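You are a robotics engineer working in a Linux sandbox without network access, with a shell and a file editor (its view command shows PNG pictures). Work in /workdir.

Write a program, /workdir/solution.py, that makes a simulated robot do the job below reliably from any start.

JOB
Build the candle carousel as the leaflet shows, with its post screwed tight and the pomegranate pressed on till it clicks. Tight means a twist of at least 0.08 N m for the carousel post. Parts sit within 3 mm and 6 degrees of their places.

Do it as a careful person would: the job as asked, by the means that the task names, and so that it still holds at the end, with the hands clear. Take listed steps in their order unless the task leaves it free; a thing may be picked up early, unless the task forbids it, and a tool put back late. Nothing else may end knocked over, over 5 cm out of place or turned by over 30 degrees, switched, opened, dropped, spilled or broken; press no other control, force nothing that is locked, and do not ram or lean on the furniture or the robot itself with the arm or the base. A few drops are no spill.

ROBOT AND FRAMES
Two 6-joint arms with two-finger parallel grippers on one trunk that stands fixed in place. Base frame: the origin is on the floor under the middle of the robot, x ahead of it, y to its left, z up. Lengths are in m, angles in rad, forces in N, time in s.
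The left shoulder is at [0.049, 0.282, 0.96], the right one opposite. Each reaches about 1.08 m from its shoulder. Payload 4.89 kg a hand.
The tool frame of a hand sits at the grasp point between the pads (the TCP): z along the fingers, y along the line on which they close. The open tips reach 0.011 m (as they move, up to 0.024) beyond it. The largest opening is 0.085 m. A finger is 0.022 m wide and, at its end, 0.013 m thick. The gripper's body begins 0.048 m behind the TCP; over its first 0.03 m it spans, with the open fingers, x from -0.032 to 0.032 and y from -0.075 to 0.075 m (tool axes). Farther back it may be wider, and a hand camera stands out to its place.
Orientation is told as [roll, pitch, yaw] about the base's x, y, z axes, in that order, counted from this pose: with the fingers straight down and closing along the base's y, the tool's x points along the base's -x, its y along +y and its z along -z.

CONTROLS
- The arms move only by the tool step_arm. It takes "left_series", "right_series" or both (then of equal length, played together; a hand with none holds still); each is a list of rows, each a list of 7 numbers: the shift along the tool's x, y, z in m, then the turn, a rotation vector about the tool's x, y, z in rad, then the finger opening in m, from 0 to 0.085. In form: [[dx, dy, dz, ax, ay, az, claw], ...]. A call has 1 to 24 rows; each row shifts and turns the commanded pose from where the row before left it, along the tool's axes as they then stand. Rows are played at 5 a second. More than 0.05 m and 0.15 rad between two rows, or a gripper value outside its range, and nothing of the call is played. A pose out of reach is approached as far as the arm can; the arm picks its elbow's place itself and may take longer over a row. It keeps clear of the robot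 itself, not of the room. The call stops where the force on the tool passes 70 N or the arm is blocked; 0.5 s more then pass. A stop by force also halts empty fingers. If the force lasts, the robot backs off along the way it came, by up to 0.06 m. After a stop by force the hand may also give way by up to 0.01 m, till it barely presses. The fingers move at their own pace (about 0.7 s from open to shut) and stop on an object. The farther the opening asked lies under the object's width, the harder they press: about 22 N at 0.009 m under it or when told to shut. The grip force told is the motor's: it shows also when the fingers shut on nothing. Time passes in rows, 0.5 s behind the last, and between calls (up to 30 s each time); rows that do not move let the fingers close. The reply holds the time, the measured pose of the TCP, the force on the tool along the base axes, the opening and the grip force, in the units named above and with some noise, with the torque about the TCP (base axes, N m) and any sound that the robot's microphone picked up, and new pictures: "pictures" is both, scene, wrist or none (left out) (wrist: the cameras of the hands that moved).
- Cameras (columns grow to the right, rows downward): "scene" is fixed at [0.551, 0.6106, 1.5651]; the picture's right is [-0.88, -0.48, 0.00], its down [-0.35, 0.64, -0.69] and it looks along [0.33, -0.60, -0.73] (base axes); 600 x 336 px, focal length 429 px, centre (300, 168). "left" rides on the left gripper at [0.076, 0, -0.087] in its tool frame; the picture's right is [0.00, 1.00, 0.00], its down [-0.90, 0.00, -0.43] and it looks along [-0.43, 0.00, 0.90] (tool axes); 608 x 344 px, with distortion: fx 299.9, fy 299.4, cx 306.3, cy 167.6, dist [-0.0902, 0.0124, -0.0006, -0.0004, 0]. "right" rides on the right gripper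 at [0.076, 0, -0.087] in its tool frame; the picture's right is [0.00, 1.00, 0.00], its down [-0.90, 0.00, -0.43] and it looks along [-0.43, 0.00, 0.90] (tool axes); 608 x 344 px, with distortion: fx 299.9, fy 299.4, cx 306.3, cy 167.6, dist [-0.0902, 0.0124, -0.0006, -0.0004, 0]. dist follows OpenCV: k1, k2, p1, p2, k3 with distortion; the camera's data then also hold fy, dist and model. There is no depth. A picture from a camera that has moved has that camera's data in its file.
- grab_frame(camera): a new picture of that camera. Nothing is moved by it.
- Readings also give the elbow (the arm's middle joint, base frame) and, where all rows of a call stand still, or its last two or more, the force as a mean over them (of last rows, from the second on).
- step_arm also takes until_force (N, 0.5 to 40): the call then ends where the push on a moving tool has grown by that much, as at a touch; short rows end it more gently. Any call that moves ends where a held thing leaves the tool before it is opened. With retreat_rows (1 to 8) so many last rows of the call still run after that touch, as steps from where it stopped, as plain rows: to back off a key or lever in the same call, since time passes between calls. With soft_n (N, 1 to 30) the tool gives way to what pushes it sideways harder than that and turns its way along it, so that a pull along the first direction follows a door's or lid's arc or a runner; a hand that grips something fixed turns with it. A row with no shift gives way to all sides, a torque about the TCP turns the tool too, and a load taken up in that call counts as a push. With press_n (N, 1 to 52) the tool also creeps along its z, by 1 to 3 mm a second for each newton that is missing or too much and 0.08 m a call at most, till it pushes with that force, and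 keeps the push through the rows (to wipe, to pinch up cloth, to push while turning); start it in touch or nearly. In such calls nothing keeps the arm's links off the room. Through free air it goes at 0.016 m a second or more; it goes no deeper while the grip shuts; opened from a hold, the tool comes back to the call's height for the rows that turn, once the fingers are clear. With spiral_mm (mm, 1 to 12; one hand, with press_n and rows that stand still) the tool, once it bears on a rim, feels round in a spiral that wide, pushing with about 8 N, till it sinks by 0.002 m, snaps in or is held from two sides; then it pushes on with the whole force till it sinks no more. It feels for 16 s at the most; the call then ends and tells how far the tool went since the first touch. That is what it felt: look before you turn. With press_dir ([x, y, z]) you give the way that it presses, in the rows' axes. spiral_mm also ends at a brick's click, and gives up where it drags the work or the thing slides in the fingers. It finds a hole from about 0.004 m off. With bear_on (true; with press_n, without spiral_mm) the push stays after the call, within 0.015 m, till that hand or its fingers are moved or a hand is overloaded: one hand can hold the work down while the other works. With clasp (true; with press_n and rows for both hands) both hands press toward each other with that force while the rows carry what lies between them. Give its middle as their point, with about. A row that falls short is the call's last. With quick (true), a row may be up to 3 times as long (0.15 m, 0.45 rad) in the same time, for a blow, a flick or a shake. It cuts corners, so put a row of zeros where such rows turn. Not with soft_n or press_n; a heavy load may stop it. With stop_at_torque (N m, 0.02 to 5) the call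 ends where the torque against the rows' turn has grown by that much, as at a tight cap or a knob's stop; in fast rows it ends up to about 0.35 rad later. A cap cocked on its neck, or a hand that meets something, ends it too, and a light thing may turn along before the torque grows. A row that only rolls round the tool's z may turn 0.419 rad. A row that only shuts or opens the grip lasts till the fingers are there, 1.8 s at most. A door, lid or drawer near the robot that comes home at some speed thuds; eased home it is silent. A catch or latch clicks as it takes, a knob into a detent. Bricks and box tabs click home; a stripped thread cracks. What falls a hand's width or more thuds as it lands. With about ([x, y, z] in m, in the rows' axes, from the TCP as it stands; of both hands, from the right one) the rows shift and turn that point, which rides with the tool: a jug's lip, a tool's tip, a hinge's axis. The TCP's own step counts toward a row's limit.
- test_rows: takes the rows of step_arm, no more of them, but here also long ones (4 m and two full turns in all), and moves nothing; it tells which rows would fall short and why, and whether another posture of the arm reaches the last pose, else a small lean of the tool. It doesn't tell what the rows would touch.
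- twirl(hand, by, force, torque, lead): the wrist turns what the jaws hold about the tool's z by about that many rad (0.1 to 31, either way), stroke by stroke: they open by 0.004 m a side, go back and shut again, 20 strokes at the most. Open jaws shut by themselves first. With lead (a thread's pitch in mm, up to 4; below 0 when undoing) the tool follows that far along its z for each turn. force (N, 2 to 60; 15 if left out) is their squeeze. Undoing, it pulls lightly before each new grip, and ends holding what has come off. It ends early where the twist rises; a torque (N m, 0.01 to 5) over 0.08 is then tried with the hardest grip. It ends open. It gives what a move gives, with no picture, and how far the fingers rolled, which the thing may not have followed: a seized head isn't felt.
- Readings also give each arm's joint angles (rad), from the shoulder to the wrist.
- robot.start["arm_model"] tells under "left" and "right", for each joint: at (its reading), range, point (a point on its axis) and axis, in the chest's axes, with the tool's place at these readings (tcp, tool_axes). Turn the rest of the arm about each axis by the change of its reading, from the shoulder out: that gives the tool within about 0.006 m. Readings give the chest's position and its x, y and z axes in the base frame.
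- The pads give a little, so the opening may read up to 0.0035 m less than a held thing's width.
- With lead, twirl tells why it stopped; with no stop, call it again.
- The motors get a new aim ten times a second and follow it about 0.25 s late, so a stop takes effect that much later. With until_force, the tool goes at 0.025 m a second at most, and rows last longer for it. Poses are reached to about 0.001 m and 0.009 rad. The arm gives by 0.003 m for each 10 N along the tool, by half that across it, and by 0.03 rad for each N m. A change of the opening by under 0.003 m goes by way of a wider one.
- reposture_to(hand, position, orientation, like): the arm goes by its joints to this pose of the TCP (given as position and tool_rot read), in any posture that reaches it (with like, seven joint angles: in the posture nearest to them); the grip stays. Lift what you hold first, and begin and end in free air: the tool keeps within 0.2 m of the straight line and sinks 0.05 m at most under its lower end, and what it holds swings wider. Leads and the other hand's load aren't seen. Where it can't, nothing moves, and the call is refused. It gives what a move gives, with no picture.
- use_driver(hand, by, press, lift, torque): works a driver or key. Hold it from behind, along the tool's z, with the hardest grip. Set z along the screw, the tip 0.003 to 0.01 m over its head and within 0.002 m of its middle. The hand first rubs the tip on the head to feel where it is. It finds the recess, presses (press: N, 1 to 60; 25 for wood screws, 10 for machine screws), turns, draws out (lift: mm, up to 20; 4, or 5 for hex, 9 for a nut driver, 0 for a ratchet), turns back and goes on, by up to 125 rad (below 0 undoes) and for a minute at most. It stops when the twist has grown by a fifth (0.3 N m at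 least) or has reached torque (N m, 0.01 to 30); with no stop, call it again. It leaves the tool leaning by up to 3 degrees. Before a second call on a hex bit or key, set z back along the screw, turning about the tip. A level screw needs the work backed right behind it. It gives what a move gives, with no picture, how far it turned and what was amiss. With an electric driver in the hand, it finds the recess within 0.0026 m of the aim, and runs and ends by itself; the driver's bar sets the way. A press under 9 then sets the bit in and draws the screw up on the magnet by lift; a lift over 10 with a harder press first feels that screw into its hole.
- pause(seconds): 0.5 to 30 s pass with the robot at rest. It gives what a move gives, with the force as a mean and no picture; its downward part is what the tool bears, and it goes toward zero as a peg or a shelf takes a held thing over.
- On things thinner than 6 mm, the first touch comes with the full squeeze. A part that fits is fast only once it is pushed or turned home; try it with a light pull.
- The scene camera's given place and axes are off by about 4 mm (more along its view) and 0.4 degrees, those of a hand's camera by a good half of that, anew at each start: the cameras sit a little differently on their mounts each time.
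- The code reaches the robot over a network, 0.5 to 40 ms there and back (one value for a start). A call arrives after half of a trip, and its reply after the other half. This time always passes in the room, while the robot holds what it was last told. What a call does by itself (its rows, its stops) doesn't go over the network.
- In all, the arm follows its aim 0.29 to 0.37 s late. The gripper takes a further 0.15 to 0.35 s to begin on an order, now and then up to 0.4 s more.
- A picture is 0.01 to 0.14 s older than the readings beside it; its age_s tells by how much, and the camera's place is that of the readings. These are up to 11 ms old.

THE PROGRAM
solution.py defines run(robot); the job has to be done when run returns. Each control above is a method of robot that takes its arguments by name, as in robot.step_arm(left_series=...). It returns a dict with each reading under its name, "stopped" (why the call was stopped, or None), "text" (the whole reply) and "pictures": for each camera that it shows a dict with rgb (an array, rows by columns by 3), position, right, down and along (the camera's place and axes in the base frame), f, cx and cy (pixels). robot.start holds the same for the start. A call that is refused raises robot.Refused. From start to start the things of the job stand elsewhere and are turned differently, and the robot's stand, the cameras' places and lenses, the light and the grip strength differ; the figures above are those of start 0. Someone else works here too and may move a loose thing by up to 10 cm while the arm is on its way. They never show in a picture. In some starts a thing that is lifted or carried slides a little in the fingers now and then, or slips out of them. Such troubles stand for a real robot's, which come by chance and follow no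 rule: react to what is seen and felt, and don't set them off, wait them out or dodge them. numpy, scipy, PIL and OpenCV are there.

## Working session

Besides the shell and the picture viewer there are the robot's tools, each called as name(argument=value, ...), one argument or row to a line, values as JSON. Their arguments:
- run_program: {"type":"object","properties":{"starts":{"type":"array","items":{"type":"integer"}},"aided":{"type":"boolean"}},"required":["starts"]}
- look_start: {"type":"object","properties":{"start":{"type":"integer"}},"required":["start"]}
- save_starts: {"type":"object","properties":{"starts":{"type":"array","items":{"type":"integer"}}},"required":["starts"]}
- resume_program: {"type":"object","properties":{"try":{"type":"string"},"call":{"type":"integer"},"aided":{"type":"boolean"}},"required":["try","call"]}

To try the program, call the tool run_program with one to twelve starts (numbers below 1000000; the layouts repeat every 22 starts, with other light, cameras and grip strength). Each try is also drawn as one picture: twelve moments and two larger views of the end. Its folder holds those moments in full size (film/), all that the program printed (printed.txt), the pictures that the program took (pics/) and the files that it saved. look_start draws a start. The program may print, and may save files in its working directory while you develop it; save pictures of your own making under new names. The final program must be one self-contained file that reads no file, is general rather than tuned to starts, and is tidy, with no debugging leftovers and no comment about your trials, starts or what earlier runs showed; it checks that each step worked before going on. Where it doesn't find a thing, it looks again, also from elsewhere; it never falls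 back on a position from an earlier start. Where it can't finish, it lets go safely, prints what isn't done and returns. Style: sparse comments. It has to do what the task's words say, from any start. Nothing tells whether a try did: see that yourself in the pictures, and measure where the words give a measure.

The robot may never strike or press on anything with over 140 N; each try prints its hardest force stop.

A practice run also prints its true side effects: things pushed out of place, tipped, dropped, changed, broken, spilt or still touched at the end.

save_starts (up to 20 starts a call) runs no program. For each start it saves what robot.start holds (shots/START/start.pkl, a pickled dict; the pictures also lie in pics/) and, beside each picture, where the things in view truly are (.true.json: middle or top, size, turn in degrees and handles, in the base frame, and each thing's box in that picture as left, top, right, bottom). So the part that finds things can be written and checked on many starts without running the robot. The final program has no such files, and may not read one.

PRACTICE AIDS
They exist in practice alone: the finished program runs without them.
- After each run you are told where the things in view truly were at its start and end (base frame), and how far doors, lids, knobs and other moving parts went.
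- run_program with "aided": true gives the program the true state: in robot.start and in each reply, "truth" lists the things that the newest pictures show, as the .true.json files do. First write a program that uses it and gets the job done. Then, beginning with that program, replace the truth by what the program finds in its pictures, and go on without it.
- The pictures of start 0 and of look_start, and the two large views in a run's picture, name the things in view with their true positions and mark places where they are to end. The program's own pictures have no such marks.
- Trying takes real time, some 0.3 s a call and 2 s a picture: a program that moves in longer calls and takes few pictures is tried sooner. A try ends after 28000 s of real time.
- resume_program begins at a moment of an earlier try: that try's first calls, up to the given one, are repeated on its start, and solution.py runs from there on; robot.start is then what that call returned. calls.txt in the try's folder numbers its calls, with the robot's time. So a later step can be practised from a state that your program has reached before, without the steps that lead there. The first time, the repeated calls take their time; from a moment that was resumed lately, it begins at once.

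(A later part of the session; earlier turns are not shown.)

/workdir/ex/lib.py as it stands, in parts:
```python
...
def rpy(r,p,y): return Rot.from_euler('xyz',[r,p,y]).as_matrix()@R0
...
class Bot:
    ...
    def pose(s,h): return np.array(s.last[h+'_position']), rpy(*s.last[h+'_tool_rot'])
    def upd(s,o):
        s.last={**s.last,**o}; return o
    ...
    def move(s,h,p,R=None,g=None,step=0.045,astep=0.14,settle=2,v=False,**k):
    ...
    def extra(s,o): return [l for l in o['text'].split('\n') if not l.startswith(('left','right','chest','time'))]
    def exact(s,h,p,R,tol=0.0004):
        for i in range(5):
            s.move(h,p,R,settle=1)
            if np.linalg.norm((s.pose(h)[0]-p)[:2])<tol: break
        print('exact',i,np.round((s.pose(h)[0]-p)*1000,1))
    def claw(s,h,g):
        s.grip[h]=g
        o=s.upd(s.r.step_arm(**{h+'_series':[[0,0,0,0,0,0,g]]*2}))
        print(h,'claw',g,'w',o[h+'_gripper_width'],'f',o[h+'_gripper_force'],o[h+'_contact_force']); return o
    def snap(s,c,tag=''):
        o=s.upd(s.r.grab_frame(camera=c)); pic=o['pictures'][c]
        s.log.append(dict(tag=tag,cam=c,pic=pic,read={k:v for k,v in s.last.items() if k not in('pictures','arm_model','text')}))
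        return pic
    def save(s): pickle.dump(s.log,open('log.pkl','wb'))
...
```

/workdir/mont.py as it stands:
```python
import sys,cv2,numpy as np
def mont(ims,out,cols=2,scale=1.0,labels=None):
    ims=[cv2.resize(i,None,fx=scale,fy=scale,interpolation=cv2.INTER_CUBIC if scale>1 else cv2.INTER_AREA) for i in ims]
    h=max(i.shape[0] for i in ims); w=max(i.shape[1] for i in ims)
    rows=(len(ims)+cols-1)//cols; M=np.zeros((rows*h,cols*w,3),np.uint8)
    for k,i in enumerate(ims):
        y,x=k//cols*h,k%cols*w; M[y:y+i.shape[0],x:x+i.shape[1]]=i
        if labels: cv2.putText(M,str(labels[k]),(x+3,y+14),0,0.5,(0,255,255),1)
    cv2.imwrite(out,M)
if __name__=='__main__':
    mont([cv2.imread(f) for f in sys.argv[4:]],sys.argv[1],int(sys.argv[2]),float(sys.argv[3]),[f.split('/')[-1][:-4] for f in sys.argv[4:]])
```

View /workdir/v.png

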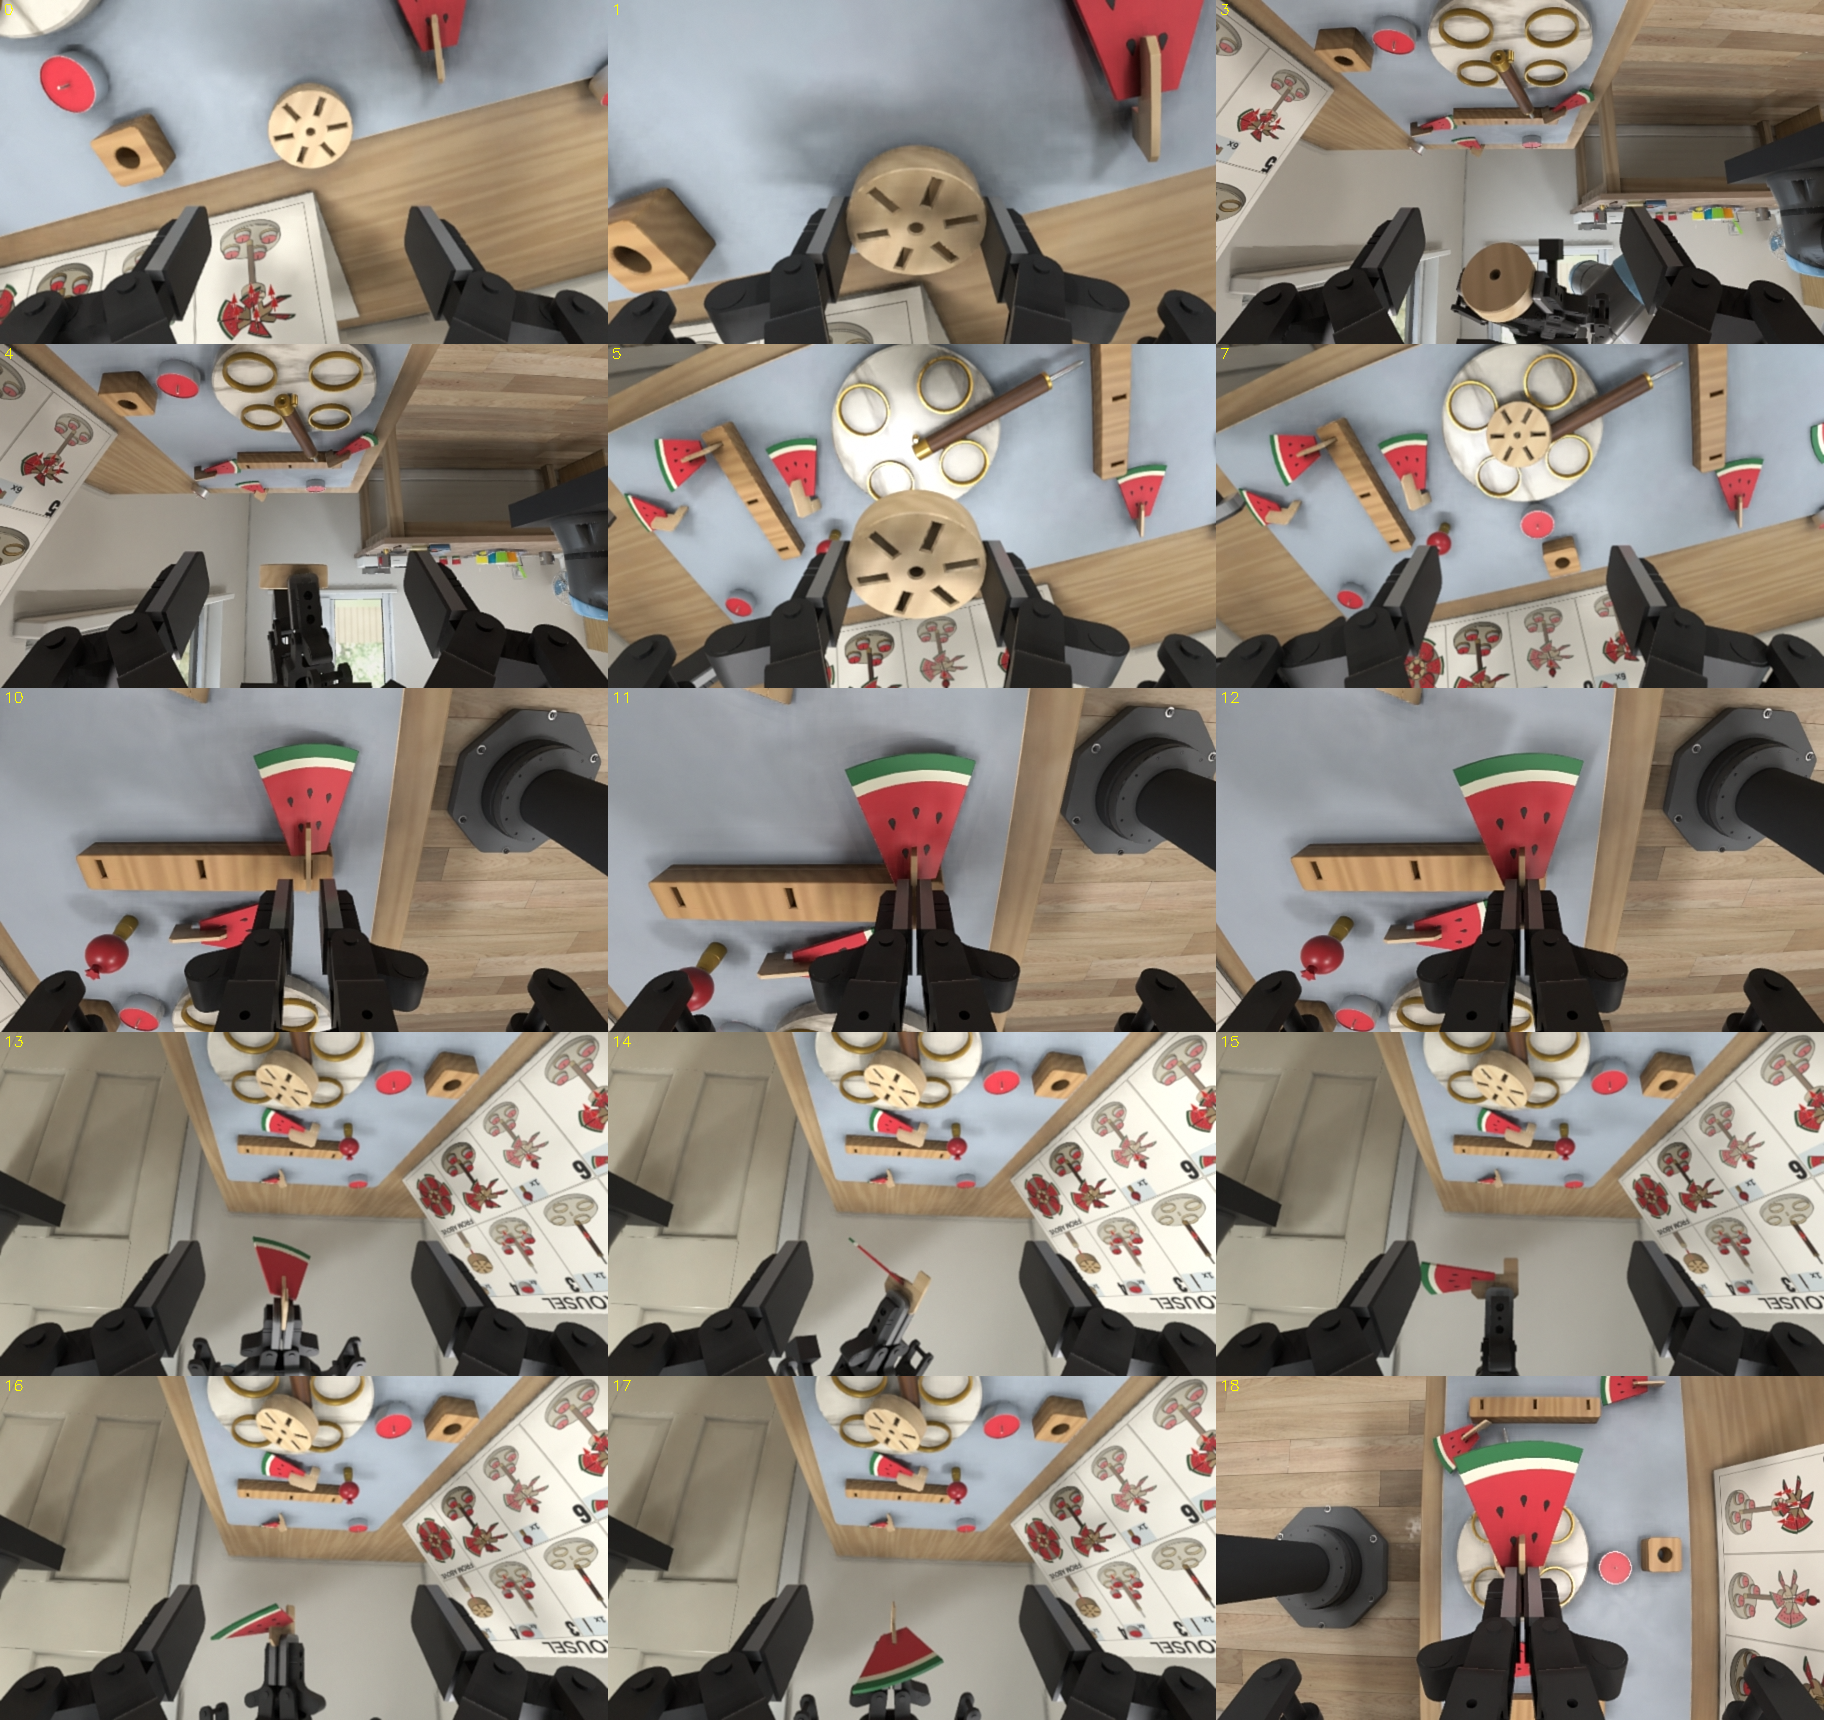

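resume_program(
  try="007_start27",
  call=95,
)

```text
start 27: the program ran to its end; ended at 321 s after 66 calls; force stops 0; side effects: carousel vane3 is still touched; picture: runs/009_start27/film.png
truly, at the start (base frame, m): red tealight middle [0.702, 0.34, 0.751], turned 91.0 degrees; red tealight middle [0.946, 0.378, 0.749], turned 58.0 degrees; red tealight middle [0.838, 0.015, 0.751], turned 180.0 degrees; red tealight middle [0.884, -0.27, 0.751], turned 45.0 degrees; slotted wooden hub middle [0.916, 0.156, 0.748], turned 145.0 degrees; melon vane middle [0.657, 0.172, 0.748], turned -150.0 degrees; melon vane middle [0.824, 0.373, 0.743], turned -66.0 degrees; melon vane middle [0.868, 0.247, 0.748], turned 176.0 degrees; melon vane middle [0.68, -0.186, 0.759], turned -90.0 degrees; melon vane middle [0.729, -0.285, 0.748], turned -105.0 degrees; melon vane middle [0.738, -0.095, 0.748], turned 173.0 degrees; carousel post middle [0.895, 0.03, 0.817], turned 0.0 degrees; pomegranate finial middle [0.818, -0.094, 0.765], turned 165.0 degrees; marble carousel foot middle [0.73, 0.03, 0.753], turned -90.0 degrees; carousel board middle [0.785, 0.03, 0.746], turned -90.0 degrees
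truly, at the end (base frame, m): red tealight middle [0.686, 0.34, 0.751], turned 94.0 degrees; red tealight middle [0.947, 0.378, 0.749], turned 57.0 degrees; red tealight middle [0.838, 0.015, 0.751], turned 180.0 degrees; red tealight middle [0.884, -0.27, 0.751], turned 45.0 degrees; slotted wooden hub middle [0.731, 0.03, 0.891], turned 145.0 degrees; melon vane middle [0.656, 0.172, 0.747], turned -150.0 degrees; melon vane middle [0.824, 0.372, 0.743], turned -66.0 degrees; melon vane middle [0.868, 0.247, 0.748], turned 176.0 degrees; melon vane middle [0.707, -0.05, 0.958], turned 180.0 degrees; melon vane middle [0.729, -0.286, 0.748], turned -105.0 degrees; melon vane middle [0.738, -0.095, 0.748], turned 173.0 degrees; carousel post middle [0.73, 0.03, 0.835], turned 0.0 degrees; pomegranate finial middle [0.818, -0.094, 0.765], turned 165.0 degrees; marble carousel foot middle [0.73, 0.03, 0.753], turned -93.0 degrees; carousel board middle [0.785, 0.03, 0.746], turned -90.0 degrees; carousel leaflet middle [1.076, -0.07, 0.863], turned -90.0 degrees
left claw 0.07 w 0.0696 f 0.0 [0.2, 0.1, 0.5]
exact 4 [ 0.6 -0.3  0. ]
exact 4 [-0.7 -0.4 -0.9]
left claw 0.047 w 0.0552 f 44.4 [-0.5, 0.7, 0.9]
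exact 4 [-0.6 -0.2 -0.4]
STOP stopped in row 12 (left hand): the force on the tool changed by as much as was asked; the commanded pose now lies on the row's line, as far along as the tool got
left -> [0.73 0.03 0.9 ] err [ 0.4 -0.5  8.3] [ 0.007 -0.001  0.001] F [0.1, -0.1, 1.4] w 0.0552 t 286.5
["stopped in row 12 (left hand): the force on the tool changed by as much as was asked; the commanded pose now lies on the row's line, as far along as the tool got"]
  at [0.7303, 0.0294, 0.9083] [-0.3, 1.0, 0.9] [0.02, -0.03, -0.02] 0.0552
left claw 0.07 w 0.0704 f 0.1 [-0.1, 0.3, 0.5]
exact 0 [-0.1 -0.3 -0. ]
right claw 0 w 0.0024 f 39.2 [-0.8, -1.3, -0.1]
right -> [ 0.68   -0.1673  0.823 ] err [-2.2 -1.4 -0.7] [ 0.001  0.002 -0.004] F [-0.1, -0.3, -0.6] w 0.0024 t 302.9
```

```bash
cd /workdir; python3 -c "
import pickle
from mont import mont
L=pickle.load(open('runs/009_start27/log.pkl','rb'))
idx=[3,4,5,6,7,8,9,13,18]
mont([L[i]['pic']['rgb'][...,::-1] for i in idx],'v.png',3,1.0,idx)
"; tail -3 runs/009_start27/calls.txt; cat runs/009_start27/printed.txt | tail -20
```

```text
159 317.4 s grab_frame
160 317.4 s grab_frame
161 320.9 s step_arm
left claw 0.07 w 0.0696 f 0.0 [0.2, 0.1, 0.5]
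exact 4 [ 0.6 -0.3  0. ]
exact 4 [-0.7 -0.4 -0.9]
left claw 0.047 w 0.0552 f 44.4 [-0.5, 0.7, 0.9]
exact 4 [-0.6 -0.2 -0.4]
STOP stopped in row 12 (left hand): the force on the tool changed by as much as was asked; the commanded pose now lies on the row's line, as far along as the tool got
left -> [0.73 0.03 0.9 ] err [ 0.4 -0.5  8.3] [ 0.007 -0.001  0.001] F [0.1, -0.1, 1.4] w 0.0552 t 286.5
["stopped in row 12 (left hand): the force on the tool changed by as much as was asked; the commanded pose now lies on the row's line, as far along as the tool got"]
  at [0.7303, 0.0294, 0.9083] [-0.3, 1.0, 0.9] [0.02, -0.03, -0.02] 0.0552
left claw 0.07 w 0.0704 f 0.1 [-0.1, 0.3, 0.5]
exact 0 [-0.1 -0.3 -0. ]
right claw 0 w 0.0024 f 39.2 [-0.8, -1.3, -0.1]
right -> [ 0.68   -0.1673  0.823 ] err [-2.2 -1.4 -0.7] [ 0.001  0.002 -0.004] F [-0.1, -0.3, -0.6] w 0.0024 t 302.9
```

View /workdir/v.png

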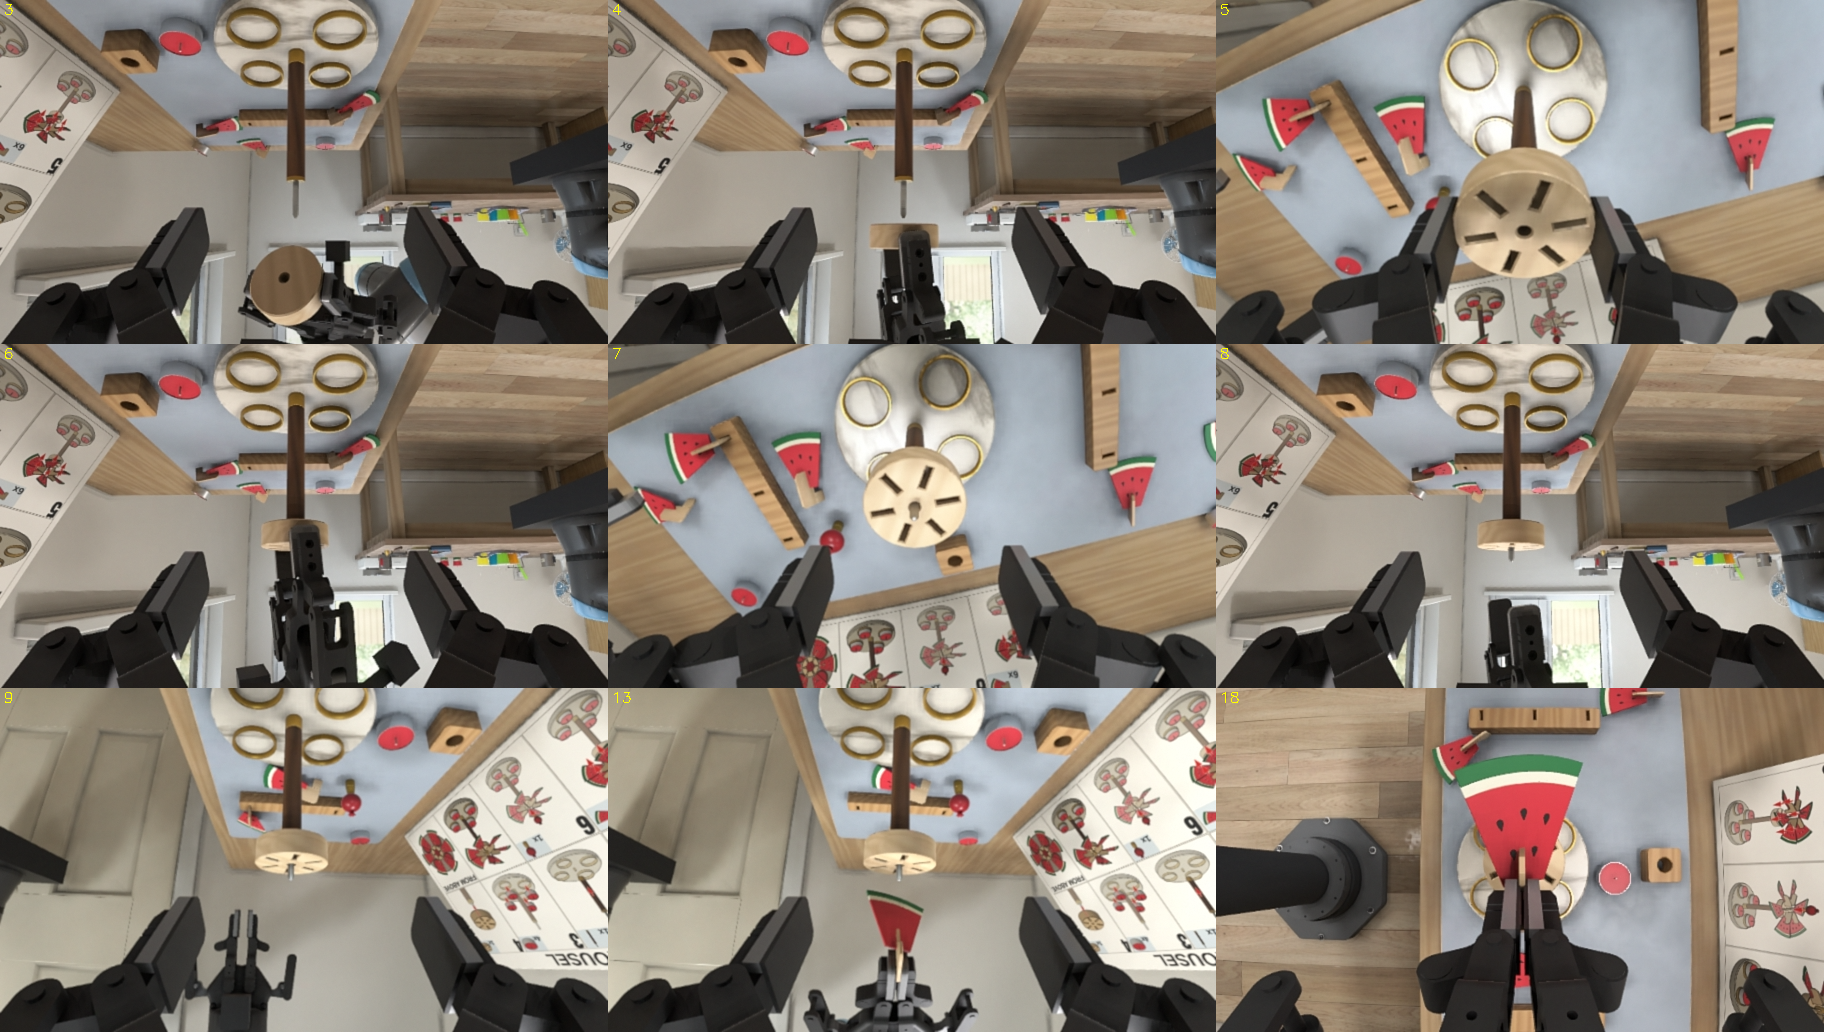

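```bash
cd /workdir; cat > ex/e6.py <<'E'
def run(robot):
    b=Bot(robot); L,Rt='left','right'; b.grip[Rt]=0.0
    b.upd(robot.pause(seconds=0.5))
    def rest(h):
        o=b.upd(robot.pause(seconds=0.5)); print('  at',b.last[h+'_position'],b.last[h+'_contact_force'],b.last[h+'_ft_torque'],b.last[h+'_gripper_width'],b.extra(o))
    H=np.array([0.7303,0.0298,0.900]); a=np.radians(205); u=np.array([np.cos(a),np.sin(a),0]); v=np.array([-u[1],u[0],0]); R=rpy(0,0,a-np.pi)
    G=H+0.027*u+[0,0,0.0355]; up=np.array([0,0,1.])
    b.move(Rt,G+up*0.03,R)
    for du,dv in((0,0),(0.0015,0),(-0.0015,0),(0.003,0),(0,0.0012),(0,-0.0012)):
        P=G+du*u+dv*v; print('OFF',du,dv)
        b.exact(Rt,P+up*0.016,R,0.0003); 
        if du==0 and dv==0: b.snap(Rt,'above'); b.snap(L,'above')
        b.move(Rt,P+up*0.007,R,step=0.001,until_force=3); rest(Rt); b.snap(L,'in')
        b.move(Rt,P+up*0.018,R,step=0.004)
    b.snap(Rt,'above')
    b.exact(Rt,G+up*0.016,R,0.0003)
    for z in (0.008,0.004,0.002,0.0,-0.002,-0.004):
        b.move(Rt,G+up*z,R,step=0.001,until_force=12); rest(Rt)
    b.snap(L,'home'); b.snap(Rt,'home')
    b.move(Rt,G+up*0.006,R,step=0.001); rest(Rt); b.snap(L,'pulled')
    b.move(Rt,G-up*0.003,R,step=0.001,until_force=8); rest(Rt)
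    b.claw(Rt,0.012); b.move(Rt,G+up*0.06,R); b.snap(L,'set'); b.snap(Rt,'set')
    b.save()
E
cat ex/lib.py ex/e6.py > solution.py
```

```text
(no output)
```

resume_program(
  try="009_start27",
  call=161,
)

```text
start 27: the program ran to its end; ended at 408 s after 79 calls; force stops 0; side effects: none; picture: runs/010_start27/film.png
truly, at the start (base frame, m): red tealight middle [0.702, 0.34, 0.751], turned 91.0 degrees; red tealight middle [0.946, 0.378, 0.749], turned 58.0 degrees; red tealight middle [0.838, 0.015, 0.751], turned 180.0 degrees; red tealight middle [0.884, -0.27, 0.751], turned 45.0 degrees; slotted wooden hub middle [0.916, 0.156, 0.748], turned 145.0 degrees; melon vane middle [0.657, 0.172, 0.748], turned -150.0 degrees; melon vane middle [0.824, 0.373, 0.743], turned -66.0 degrees; melon vane middle [0.868, 0.247, 0.748], turned 176.0 degrees; melon vane middle [0.68, -0.186, 0.759], turned -90.0 degrees; melon vane middle [0.729, -0.285, 0.748], turned -105.0 degrees; melon vane middle [0.738, -0.095, 0.748], turned 173.0 degrees; carousel post middle [0.895, 0.03, 0.817], turned 0.0 degrees; pomegranate finial middle [0.818, -0.094, 0.765], turned 165.0 degrees; marble carousel foot middle [0.73, 0.03, 0.753], turned -90.0 degrees; carousel board middle [0.785, 0.03, 0.746], turned -90.0 degrees
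truly, at the end (base frame, m): red tealight middle [0.686, 0.34, 0.751], turned 94.0 degrees; red tealight middle [0.947, 0.378, 0.749], turned 56.0 degrees; red tealight middle [0.838, 0.015, 0.751], turned 180.0 degrees; red tealight middle [0.884, -0.27, 0.751], turned 45.0 degrees; slotted wooden hub middle [0.731, 0.03, 0.892], turned 144.0 degrees; melon vane middle [0.656, 0.172, 0.747], turned -151.0 degrees; melon vane middle [0.825, 0.372, 0.743], turned -66.0 degrees; melon vane middle [0.869, 0.247, 0.748], turned 176.0 degrees; melon vane middle [0.683, 0.008, 0.901], turned -155.0 degrees; melon vane middle [0.729, -0.286, 0.748], turned -105.0 degrees; melon vane middle [0.739, -0.095, 0.748], turned 173.0 degrees; carousel post middle [0.731, 0.03, 0.835], turned 0.0 degrees; pomegranate finial middle [0.818, -0.094, 0.765], turned 165.0 degrees; marble carousel foot middle [0.731, 0.03, 0.753], turned -93.0 degrees; carousel board middle [0.785, 0.03, 0.746], turned -90.0 degrees; carousel leaflet middle [1.076, -0.07, 0.863], turned -90.0 degrees
: the force on the tool changed by as much as was asked; the commanded pose now lies on the row's line, as far along as the tool got"]
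  at [0.7063, 0.0165, 0.9484] [-0.1, 0.2, 0.2] [0.02, 0.02, 0.01] 0.0024 []
OFF 0 -0.0012
exact 1 [-0.  -0.3  0.2]
STOP stopped in row 7 (right hand): the force on the tool changed by as much as was asked; the commanded pose now lies on the row's line, as far along as the tool got
right -> [0.7053 0.0195 0.9425] err [ 0.3 -0.1  5.9] [ 0.004 -0.001  0.005] F [0.2, -0.5, 1.0] w 0.0024 t 374.2
["stopped in row 7 (right hand): the force on the tool changed by as much as was asked; the commanded pose now lies on the row's line, as far along as the tool got"]
  at [0.706, 0.0202, 0.9486] [-1.4, -1.4, 1.6] [0.02, 0.02, 0.02] 0.0024 []
exact 4 [-0.1 -0.2  0.7]
right -> [0.7058 0.0184 0.9435] err [-0.7  0.8 -0.3] [ 0.003  0.001 -0.003] F [-1.5, -0.3, 0.4] w 0.0024 t 384.8
[]
  at [0.7051, 0.0192, 0.9432] [-1.2, 0.0, -0.4] [-0.01, 0.04, 0.0] 0.0024 []
right -> [0.7058 0.0184 0.9395] err [-0.1  0.2  0. ] [-0.005  0.005  0.005] F [-0.1, 0.1, -0.4] w 0.0024 t 387.3
[]
  at [0.7058, 0.0185, 0.9395] [-0.7, -1.0, -0.2] [-0.05, -0.02, 0.01] 0.0024 []
right -> [0.7058 0.0184 0.9375] err [-0.1 -0.1  0.5] [-0.003 -0.006 -0.003] F [-0.7, -1.2, 0.9] w 0.0024 t 389.6
[]
  at [0.7057, 0.0183, 0.9378] [-1.5, -0.4, 1.1] [-0.02, 0.06, 0.02] 0.0024 []
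right -> [0.7058 0.0184 0.9355] err [-0.2 -0.6  0.3] [0.001 0.003 0.002] F [-1.0, -0.5, 1.3] w 0.0024 t 391.9
[]
  at [0.7056, 0.0178, 0.9357] [-1.2, 0.5, 1.9] [-0.04, 0.01, -0.05] 0.0024 []
right -> [0.7058 0.0184 0.9335] err [-0.   0.1  2.2] [-0.003  0.004  0.002] F [-4.3, -4.2, 7.3] w 0.0024 t 394.2
[]
  at [0.7058, 0.0186, 0.9357] [-4.7, -3.2, 7.2] [-0.11, 0.12, 0.05] 0.0024 []
right -> [0.7058 0.0184 0.9315] err [-0.5  0.1  3.9] [0.    0.    0.002] F [-5.5, -3.7, 12.7] w 0.0024 t 396.9
[]
  at [0.7053, 0.0186, 0.9354] [-4.9, -3.8, 11.8] [-0.11, 0.0, -0.04] 0.0024 []
right -> [0.7058 0.0184 0.9415] err [ 0.3 -0.1 -5.4] [-0.001  0.002 -0.005] F [-3.0, -0.8, 2.8] w 0.0024 t 400.5
  at [0.7062, 0.0183, 0.9362] [-2.3, -1.4, 2.7] [-0.01, 0.11, -0.01] 0.0024 []
right -> [0.7058 0.0184 0.9325] err [-0.  -0.4  3. ] [ 0.003 -0.001  0.004] F [-5.7, -3.8, 9.3] w 0.0024 t 403.1
[]
  at [0.7058, 0.018, 0.9355] [-5.8, -2.9, 7.3] [-0.1, 0.15, 0.0] 0.0024 []
right claw 0.012 w 0.012 f 0.0 [-0.2, 0.6, 0.3]
right -> [0.7058 0.0184 0.9955] err [ 0.6 -0.6 -5.1] [-0.007 -0.006 -0.005] F [0.0, -0.1, -0.2] w 0.012 t 407.5
```

```bash
cd /workdir; grep -v '^\[\|STOP' runs/010_start27/printed.txt | head -26; python3 -c "
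import pickle
from mont import mont
L=pickle.load(open('runs/010_start27/log.pkl','rb'))
for i,l in enumerate(L): print(i,l['tag'],l['cam'],end='; ')
ims=[L[i]['pic']['rgb'][...,::-1] for i in range(len(L))]
mont([i[110:260,200:400] for i in ims],'v.png',5,2.0,[l['tag'] for l in L])
"
```

```text
OFF 0 0
exact 3 [ 0.2  0.2 -0.6]
right -> [0.7058 0.0184 0.9425] err [-0.3 -0.2  0.7] [-0.002 -0.001 -0.003] F [-0.1, 0.4, 0.3] w 0.0024 t 330.7
  at [0.7055, 0.0182, 0.9432] [0.0, 0.1, -0.6] [0.01, -0.01, -0.01] 0.0024 []
OFF 0.0015 0
exact 4 [0.2 0.3 0. ]
right -> [0.7045 0.0178 0.9425] err [ 0.2  0.5 -0.1] [0.003 0.001 0.004] F [-0.5, 0.0, 0.3] w 0.0024 t 341.6
  at [0.7047, 0.0182, 0.9425] [-0.5, 1.5, -0.2] [-0.02, 0.02, 0.0] 0.0024 []
OFF -0.0015 0
exact 0 [-0.2 -0.   0. ]
right -> [0.7072 0.019  0.9425] err [-0.2 -0.2  6.7] [-0.001  0.002 -0.001] F [-0.4, -0.6, 0.6] w 0.0024 t 347.4
  at [0.707, 0.0188, 0.9492] [0.1, 0.0, 0.5] [0.02, 0.0, 0.02] 0.0024 []
OFF 0.003 0
exact 4 [0.4 0.4 0.1]
right -> [0.7031 0.0171 0.9425] err [0.1 0.5 3.9] [ 0.005 -0.002  0.004] F [2.5, 0.0, 0.1] w 0.0024 t 357.6
  at [0.7031, 0.0176, 0.9466] [0.2, 0.5, 0.5] [0.04, -0.08, 0.01] 0.0024 []
OFF 0 0.0012
exact 4 [-0.2  0.5  0. ]
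right -> [0.7063 0.0173 0.9425] err [-0.  -0.8  5.9] [-0.001 -0.004 -0.001] F [0.4, 0.2, 0.5] w 0.0024 t 367.6
  at [0.7063, 0.0165, 0.9484] [-0.1, 0.2, 0.2] [0.02, 0.02, 0.01] 0.0024 []
OFF 0 -0.0012
exact 1 [-0.  -0.3  0.2]
right -> [0.7053 0.0195 0.9425] err [ 0.3 -0.1  5.9] [ 0.004 -0.001  0.005] F [0.2, -0.5, 1.0] w 0.0024 t 374.2
  at [0.706, 0.0202, 0.9486] [-1.4, -1.4, 1.6] [0.02, 0.02, 0.02] 0.0024 []
exact 4 [-0.1 -0.2  0.7]
right -> [0.7058 0.0184 0.9435] err [-0.7  0.8 -0.3] [ 0.003  0.001 -0.003] F [-1.5, -0.3, 0.4] w 0.0024 t 384.8
0 above right; 1 above left; 2 in left; 3 in left; 4 in left; 5 in left; 6 in left; 7 in left; 8 above right; 9 home left; 10 home right; 11 pulled left; 12 set left; 13 set right; 
```

View /workdir/v.png

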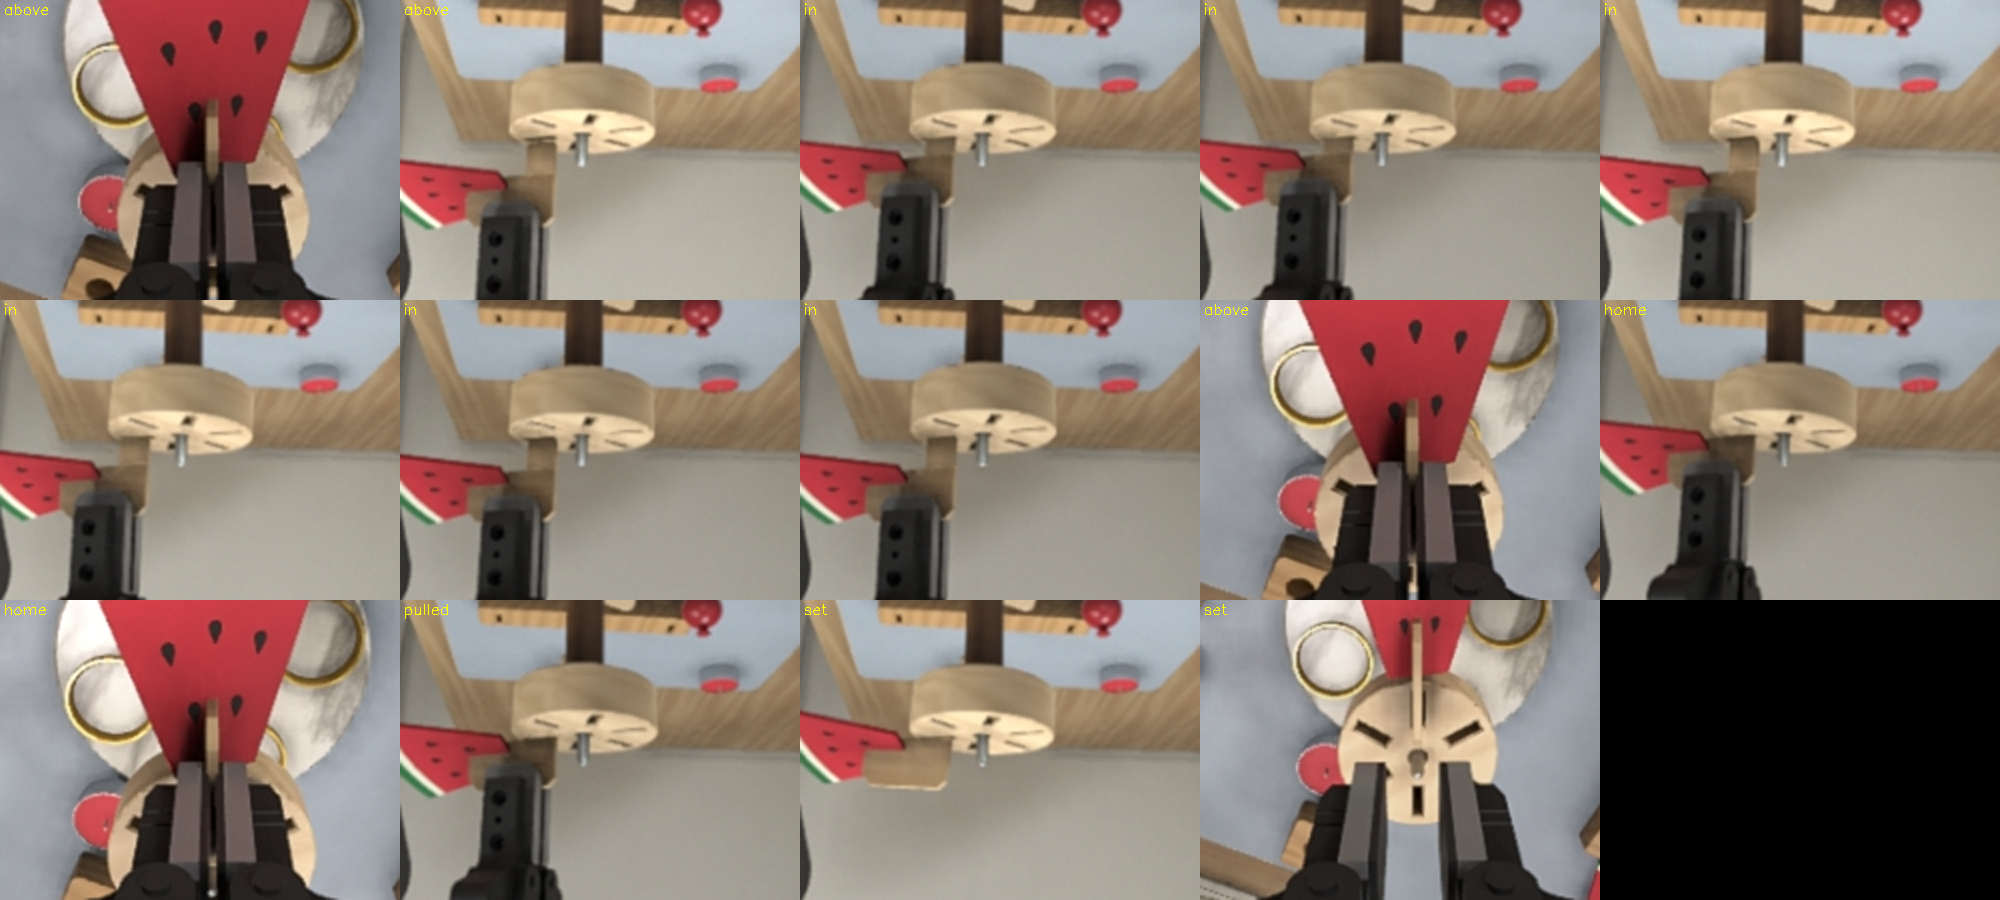

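```bash
cd /workdir; tail -1 runs/010_start27/calls.txt; cat > ex/e7.py <<'E'
def run(robot):
    b=Bot(robot); L,Rt='left','right'; b.grip[Rt]=0.012
    b.upd(robot.pause(seconds=0.5))
    b.move(Rt,[0.7,-0.2,1.0],rpy(0,0,0.5)); b.move(L,[0.7,0.35,1.0],rpy(0,0,0))
    cmd=b.pose(Rt); rng=np.random.default_rng(0)
    def go(p,R,settle=1,**k):
        nonlocal cmd
        rows=b.rows(Rt,p,R,frm=cmd,**k)+[[0,0,0,0,0,0,0.012]]*settle
        o=b.upd(robot.step_arm(right_series=rows)); cmd=(np.array(p),R); q,Q=b.pose(Rt)
        print(len(rows),np.round((q-p)*1000,1),np.round(Rot.from_matrix(Q@R.T).as_rotvec()*1000),o['time'])
    home=np.array([0.7,-0.2,1.0])
    for i in range(6):
        go(home+rng.uniform(-1,1,3)*[0.1,0.1,0.05],rpy(*(rng.uniform(-1,1,3)*0.4+[0,0,0.5])))
        go(home,rpy(0,0,0.5))
    print('still')
    for i in range(4): go(home,rpy(0,0,0.5),0)
    print('small')
    for i in range(1,9): go(home+[0.0003*i,0,0],rpy(0,0,0.5),0)
    for i in range(1,9): go(home+[0.0024,0.0003*i,0],rpy(0,0,0.5),0)
    print('down')
    for i in range(1,7): go(home+[0.0024,0.0024,-0.003*i],rpy(0,0,0.5),0,step=0.001)
    def rest(h):
        o=b.upd(robot.pause(seconds=0.5)); print('  at',b.last[h+'_position'],b.last[h+'_contact_force'],b.last[h+'_ft_torque'],b.last[h+'_gripper_width'],b.extra(o))
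    R=rpy(0,0,0.0); F=np.array([0.818,-0.094,0.739+0.0337]); up=np.array([0,0,1.])
    b.move(Rt,[0.76,-0.2,1.0],R,g=0.05); b.move(Rt,F+up*0.22,R); b.move(Rt,F+up*0.08,R); b.snap(Rt,'fin'); b.exact(Rt,F+up*0.012,R); b.claw(Rt,0.015); b.snap(Rt,'finheld')
    b.move(Rt,F+up*0.24,R); b.move(L,[0.73,0.14,0.96],rpy(0,-0.8,-1.45),g=0.085)
    P=np.array([0.7306,0.0298,0.913+0.0337+0.012])
    b.move(Rt,P+up*0.03,R); b.exact(Rt,P+up*0.004,R,0.0003); b.snap(L,'finabove'); b.snap(Rt,'finabove')
    b.save()
    for z in (-0.002,-0.004,-0.006,-0.008,-0.010,-0.012,-0.014,-0.016):
        o=b.move(Rt,P+up*z,R,step=0.001,until_force=15); rest(Rt)
        if o['right_contact_force'][2]>25: break
    b.snap(L,'finon'); b.snap(Rt,'finon')
    b.save()
E
cat ex/lib.py ex/e7.py > solution.py
```

```text
240 407.5 s grab_frame
```

resume_program(
  try="010_start27",
  call=240,
)

```text
start 27: the program ran to its end; ended at 502 s after 73 calls; force stops 0; side effects: carousel finial is still touched; picture: runs/011_start27/film.png
truly, at the start (base frame, m): red tealight middle [0.702, 0.34, 0.751], turned 91.0 degrees; red tealight middle [0.946, 0.378, 0.749], turned 58.0 degrees; red tealight middle [0.838, 0.015, 0.751], turned 180.0 degrees; red tealight middle [0.884, -0.27, 0.751], turned 45.0 degrees; slotted wooden hub middle [0.916, 0.156, 0.748], turned 145.0 degrees; melon vane middle [0.657, 0.172, 0.748], turned -150.0 degrees; melon vane middle [0.824, 0.373, 0.743], turned -66.0 degrees; melon vane middle [0.868, 0.247, 0.748], turned 176.0 degrees; melon vane middle [0.68, -0.186, 0.759], turned -90.0 degrees; melon vane middle [0.729, -0.285, 0.748], turned -105.0 degrees; melon vane middle [0.738, -0.095, 0.748], turned 173.0 degrees; carousel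 post middle [0.895, 0.03, 0.817], turned 0.0 degrees; pomegranate finial middle [0.818, -0.094, 0.765], turned 165.0 degrees; marble carousel foot middle [0.73, 0.03, 0.753], turned -90.0 degrees; carousel board middle [0.785, 0.03, 0.746], turned -90.0 degrees
truly, at the end (base frame, m): red tealight middle [0.686, 0.34, 0.751], turned 94.0 degrees; red tealight middle [0.947, 0.378, 0.749], turned 56.0 degrees; red tealight middle [0.838, 0.015, 0.751], turned 180.0 degrees; red tealight middle [0.884, -0.27, 0.751], turned 45.0 degrees; slotted wooden hub middle [0.731, 0.03, 0.892], turned 146.0 degrees; melon vane middle [0.656, 0.172, 0.747], turned -151.0 degrees; melon vane middle [0.825, 0.372, 0.743], turned -66.0 degrees; melon vane middle [0.869, 0.247, 0.748], turned 176.0 degrees; melon vane middle [0.684, 0.008, 0.901], turned -154.0 degrees; melon vane middle [0.729, -0.286, 0.748], turned -105.0 degrees; melon vane middle [0.739, -0.095, 0.748], turned 173.0 degrees; carousel post middle [0.731, 0.03, 0.835], turned 0.0 degrees; pomegranate finial middle [0.731, 0.03, 0.929], turned 165.0 degrees; marble carousel foot middle [0.731, 0.03, 0.753], turned -93.0 degrees; carousel board middle [0.785, 0.03, 0.746], turned -90.0 degrees; carousel leaflet middle [1.076, -0.07, 0.863], turned -90.0 degrees
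1 [-1.5 -1.8 -0.5] [ 1. -3.  1.] 441.1
1 [-1.4 -0.9 -0.4] [ 1. -3.  1.] 441.9
1 [-0.9 -0.4 -0.4] [ 1. -3.  1.] 442.8
1 [-0.5 -0.9 -0.1] [ 1. -3.  1.] 443.7
1 [-0.8 -0.8 -0.1] [ 1. -3.  1.] 444.6
1 [-1.1 -0.8 -0.1] [ 1. -3.  1.] 445.5
1 [-0.8  0.  -0.1] [ 1. -3.  1.] 446.4
1 [-0.2 -0.5 -0.3] [ 1. -3.  1.] 447.3
1 [ 0.3 -0.1 -1.2] [ 1. -3.  1.] 448.2
1 [ 0.2 -0.5 -1.1] [ 1. -3.  1.] 449.1
1 [-0.2  0.8 -0.9] [ 1. -3.  1.] 450.0
1 [-0.2  0.5 -0.9] [ 1. -3.  1.] 450.9
1 [-0.8  0.7 -0.9] [ 1. -3.  1.] 451.8
1 [-0.8  0.4 -1. ] [ 1. -3.  1.] 452.7
1 [-0.8  0.1 -1. ] [ 1. -3.  1.] 453.6
1 [-0.6  0.3 -1.2] [ 1. -3.  1.] 454.4
down
4 [-0.6 -0.1 -0.8] [ 1. -3.  1.] 455.9
4 [-0.8  0.  -1.7] [ 1. -3.  1.] 457.4
4 [-0.7  0.1 -1.4] [ 1. -3.  1.] 458.9
4 [-0.6  0.4 -1.5] [ 1. -3.  1.] 460.4
4 [-0.6  0.1 -1.7] [ 1. -3.  1.] 461.9
4 [-0.7 -0.1 -2. ] [ 1. -3.  1.] 463.4
exact 1 [ 0.  -0.1 -0.4]
right claw 0.015 w 0.0268 f 44.2 [-0.5, -0.2, 0.1]
exact 0 [ 0.1  0.  -0.6]
right -> [0.7306 0.0298 0.9567] err [ 0.4 -1.1 -1.9] [0.003 0.    0.   ] F [0.6, -0.5, -0.3] w 0.0268 t 483.9
[]
  at [0.731, 0.0287, 0.9548] [-0.5, 0.3, 0.7] [0.0, 0.0, 0.01] 0.0268 []
right -> [0.7306 0.0298 0.9547] err [-0.3 -0.5  0.3] [-0.009 -0.002 -0.   ] F [0.4, -0.6, 0.3] w 0.0268 t 486.0
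[]
  at [0.7303, 0.0293, 0.9551] [-0.9, -0.2, -0.4] [0.02, -0.04, 0.01] 0.0268 []
right -> [0.7306 0.0298 0.9527] err [-0.3  0.5  0.1] [ 0.002 -0.002 -0.002] F [-0.6, -1.9, -1.0] w 0.0268 t 488.3
[]
  at [0.7307, 0.0304, 0.9527] [-1.2, -2.5, 0.2] [-0.14, 0.03, 0.02] 0.0268 []
right -> [0.7306 0.0298 0.9507] err [0.  0.3 0.1] [0.003 0.    0.   ] F [-0.2, -1.1, 0.2] w 0.0268 t 490.6
[]
  at [0.7306, 0.0301, 0.9507] [0.6, -1.2, 0.4] [-0.04, 0.03, 0.0] 0.0268 []
right -> [0.7306 0.0298 0.9487] err [0.2 0.2 1. ] [ 0.003 -0.002  0.   ] F [-0.9, 0.2, 1.2] w 0.0268 t 493.0
[]
  at [0.7308, 0.03, 0.9496] [0.3, -0.5, 2.1] [0.02, 0.01, 0.01] 0.0268 []
right -> [0.7306 0.0298 0.9467] err [ 0.2 -0.3  1.9] [-0.004  0.     0.   ] F [-0.2, 1.5, 6.3] w 0.0268 t 495.3
['heard: snap']
  at [0.7308, 0.0295, 0.9486] [0.9, 0.4, 5.7] [-0.01, 0.0, -0.01] 0.0268 []
right -> [0.7306 0.0298 0.9447] err [0.1 0.  3.8] [-0.005 -0.002 -0.002] F [-0.1, -2.0, 13.7] w 0.0268 t 497.8
[]
  at [0.7307, 0.0298, 0.9486] [0.1, -1.7, 13.1] [-0.24, -0.02, 0.01] 0.0268 []
right -> [0.7306 0.0298 0.9427] err [0.3 0.2 5.6] [ 0.003 -0.002 -0.002] F [-0.7, -2.4, 23.5] w 0.0268 t 500.7
[]
  at [0.7309, 0.03, 0.9483] [-0.6, -2.7, 24.0] [-0.07, 0.06, -0.01] 0.0268 []
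```

```bash
cd /workdir; head -22 runs/011_start27/printed.txt; python3 -c "
import pickle
from mont import mont
L=pickle.load(open('runs/011_start27/log.pkl','rb'))
ims=[L[i]['pic']['rgb'][...,::-1] for i in range(len(L))]
mont([i[60:290,160:450] for i in ims],'v.png',3,2.0,[l['tag'] for l in L])
"
```

```text
6 [-0.1 -0.5 -0.4] [ 4.  0. -2.] 417.1
6 [ 0.   0.4 -1.6] [ 3. -6.  2.] 419.0
6 [ 0.4 -0.3  0.5] [ 1. -2. -1.] 420.9
6 [-1.6 -0.6  0.2] [ 3. -6. -1.] 422.8
4 [-1.5 -1.  -0.2] [ 1. -2.  1.] 424.3
4 [-0.6  0.   1.6] [-2. -5.  3.] 425.8
4 [1.2 0.3 1. ] [ 5. -6. -4.] 427.3
4 [ 0.4 -0.8 -0.6] [ 4. -3. -2.] 428.8
5 [-0.5 -1.5 -1. ] [ 4. -6. -4.] 430.5
5 [-0.6 -1.4 -0.1] [ 5. -5.  1.] 432.2
3 [ 0.3 -1.2  0.3] [ 0. -4. -1.] 434.4
3 [-0.5 -2.3 -0.1] [ 1. -3.  1.] 435.7
still
1 [-1.2 -1.8 -0.5] [ 1. -3.  1.] 437.5
1 [-1.2 -1.8 -0.4] [ 1. -3.  1.] 438.4
1 [-1.2 -1.8 -0.5] [ 1. -3.  1.] 439.3
1 [-1.2 -1.8 -0.4] [ 1. -3.  1.] 440.2
small
1 [-1.5 -1.8 -0.5] [ 1. -3.  1.] 441.1
1 [-1.4 -0.9 -0.4] [ 1. -3.  1.] 441.9
1 [-0.9 -0.4 -0.4] [ 1. -3.  1.] 442.8
1 [-0.5 -0.9 -0.1] [ 1. -3.  1.] 443.7
```

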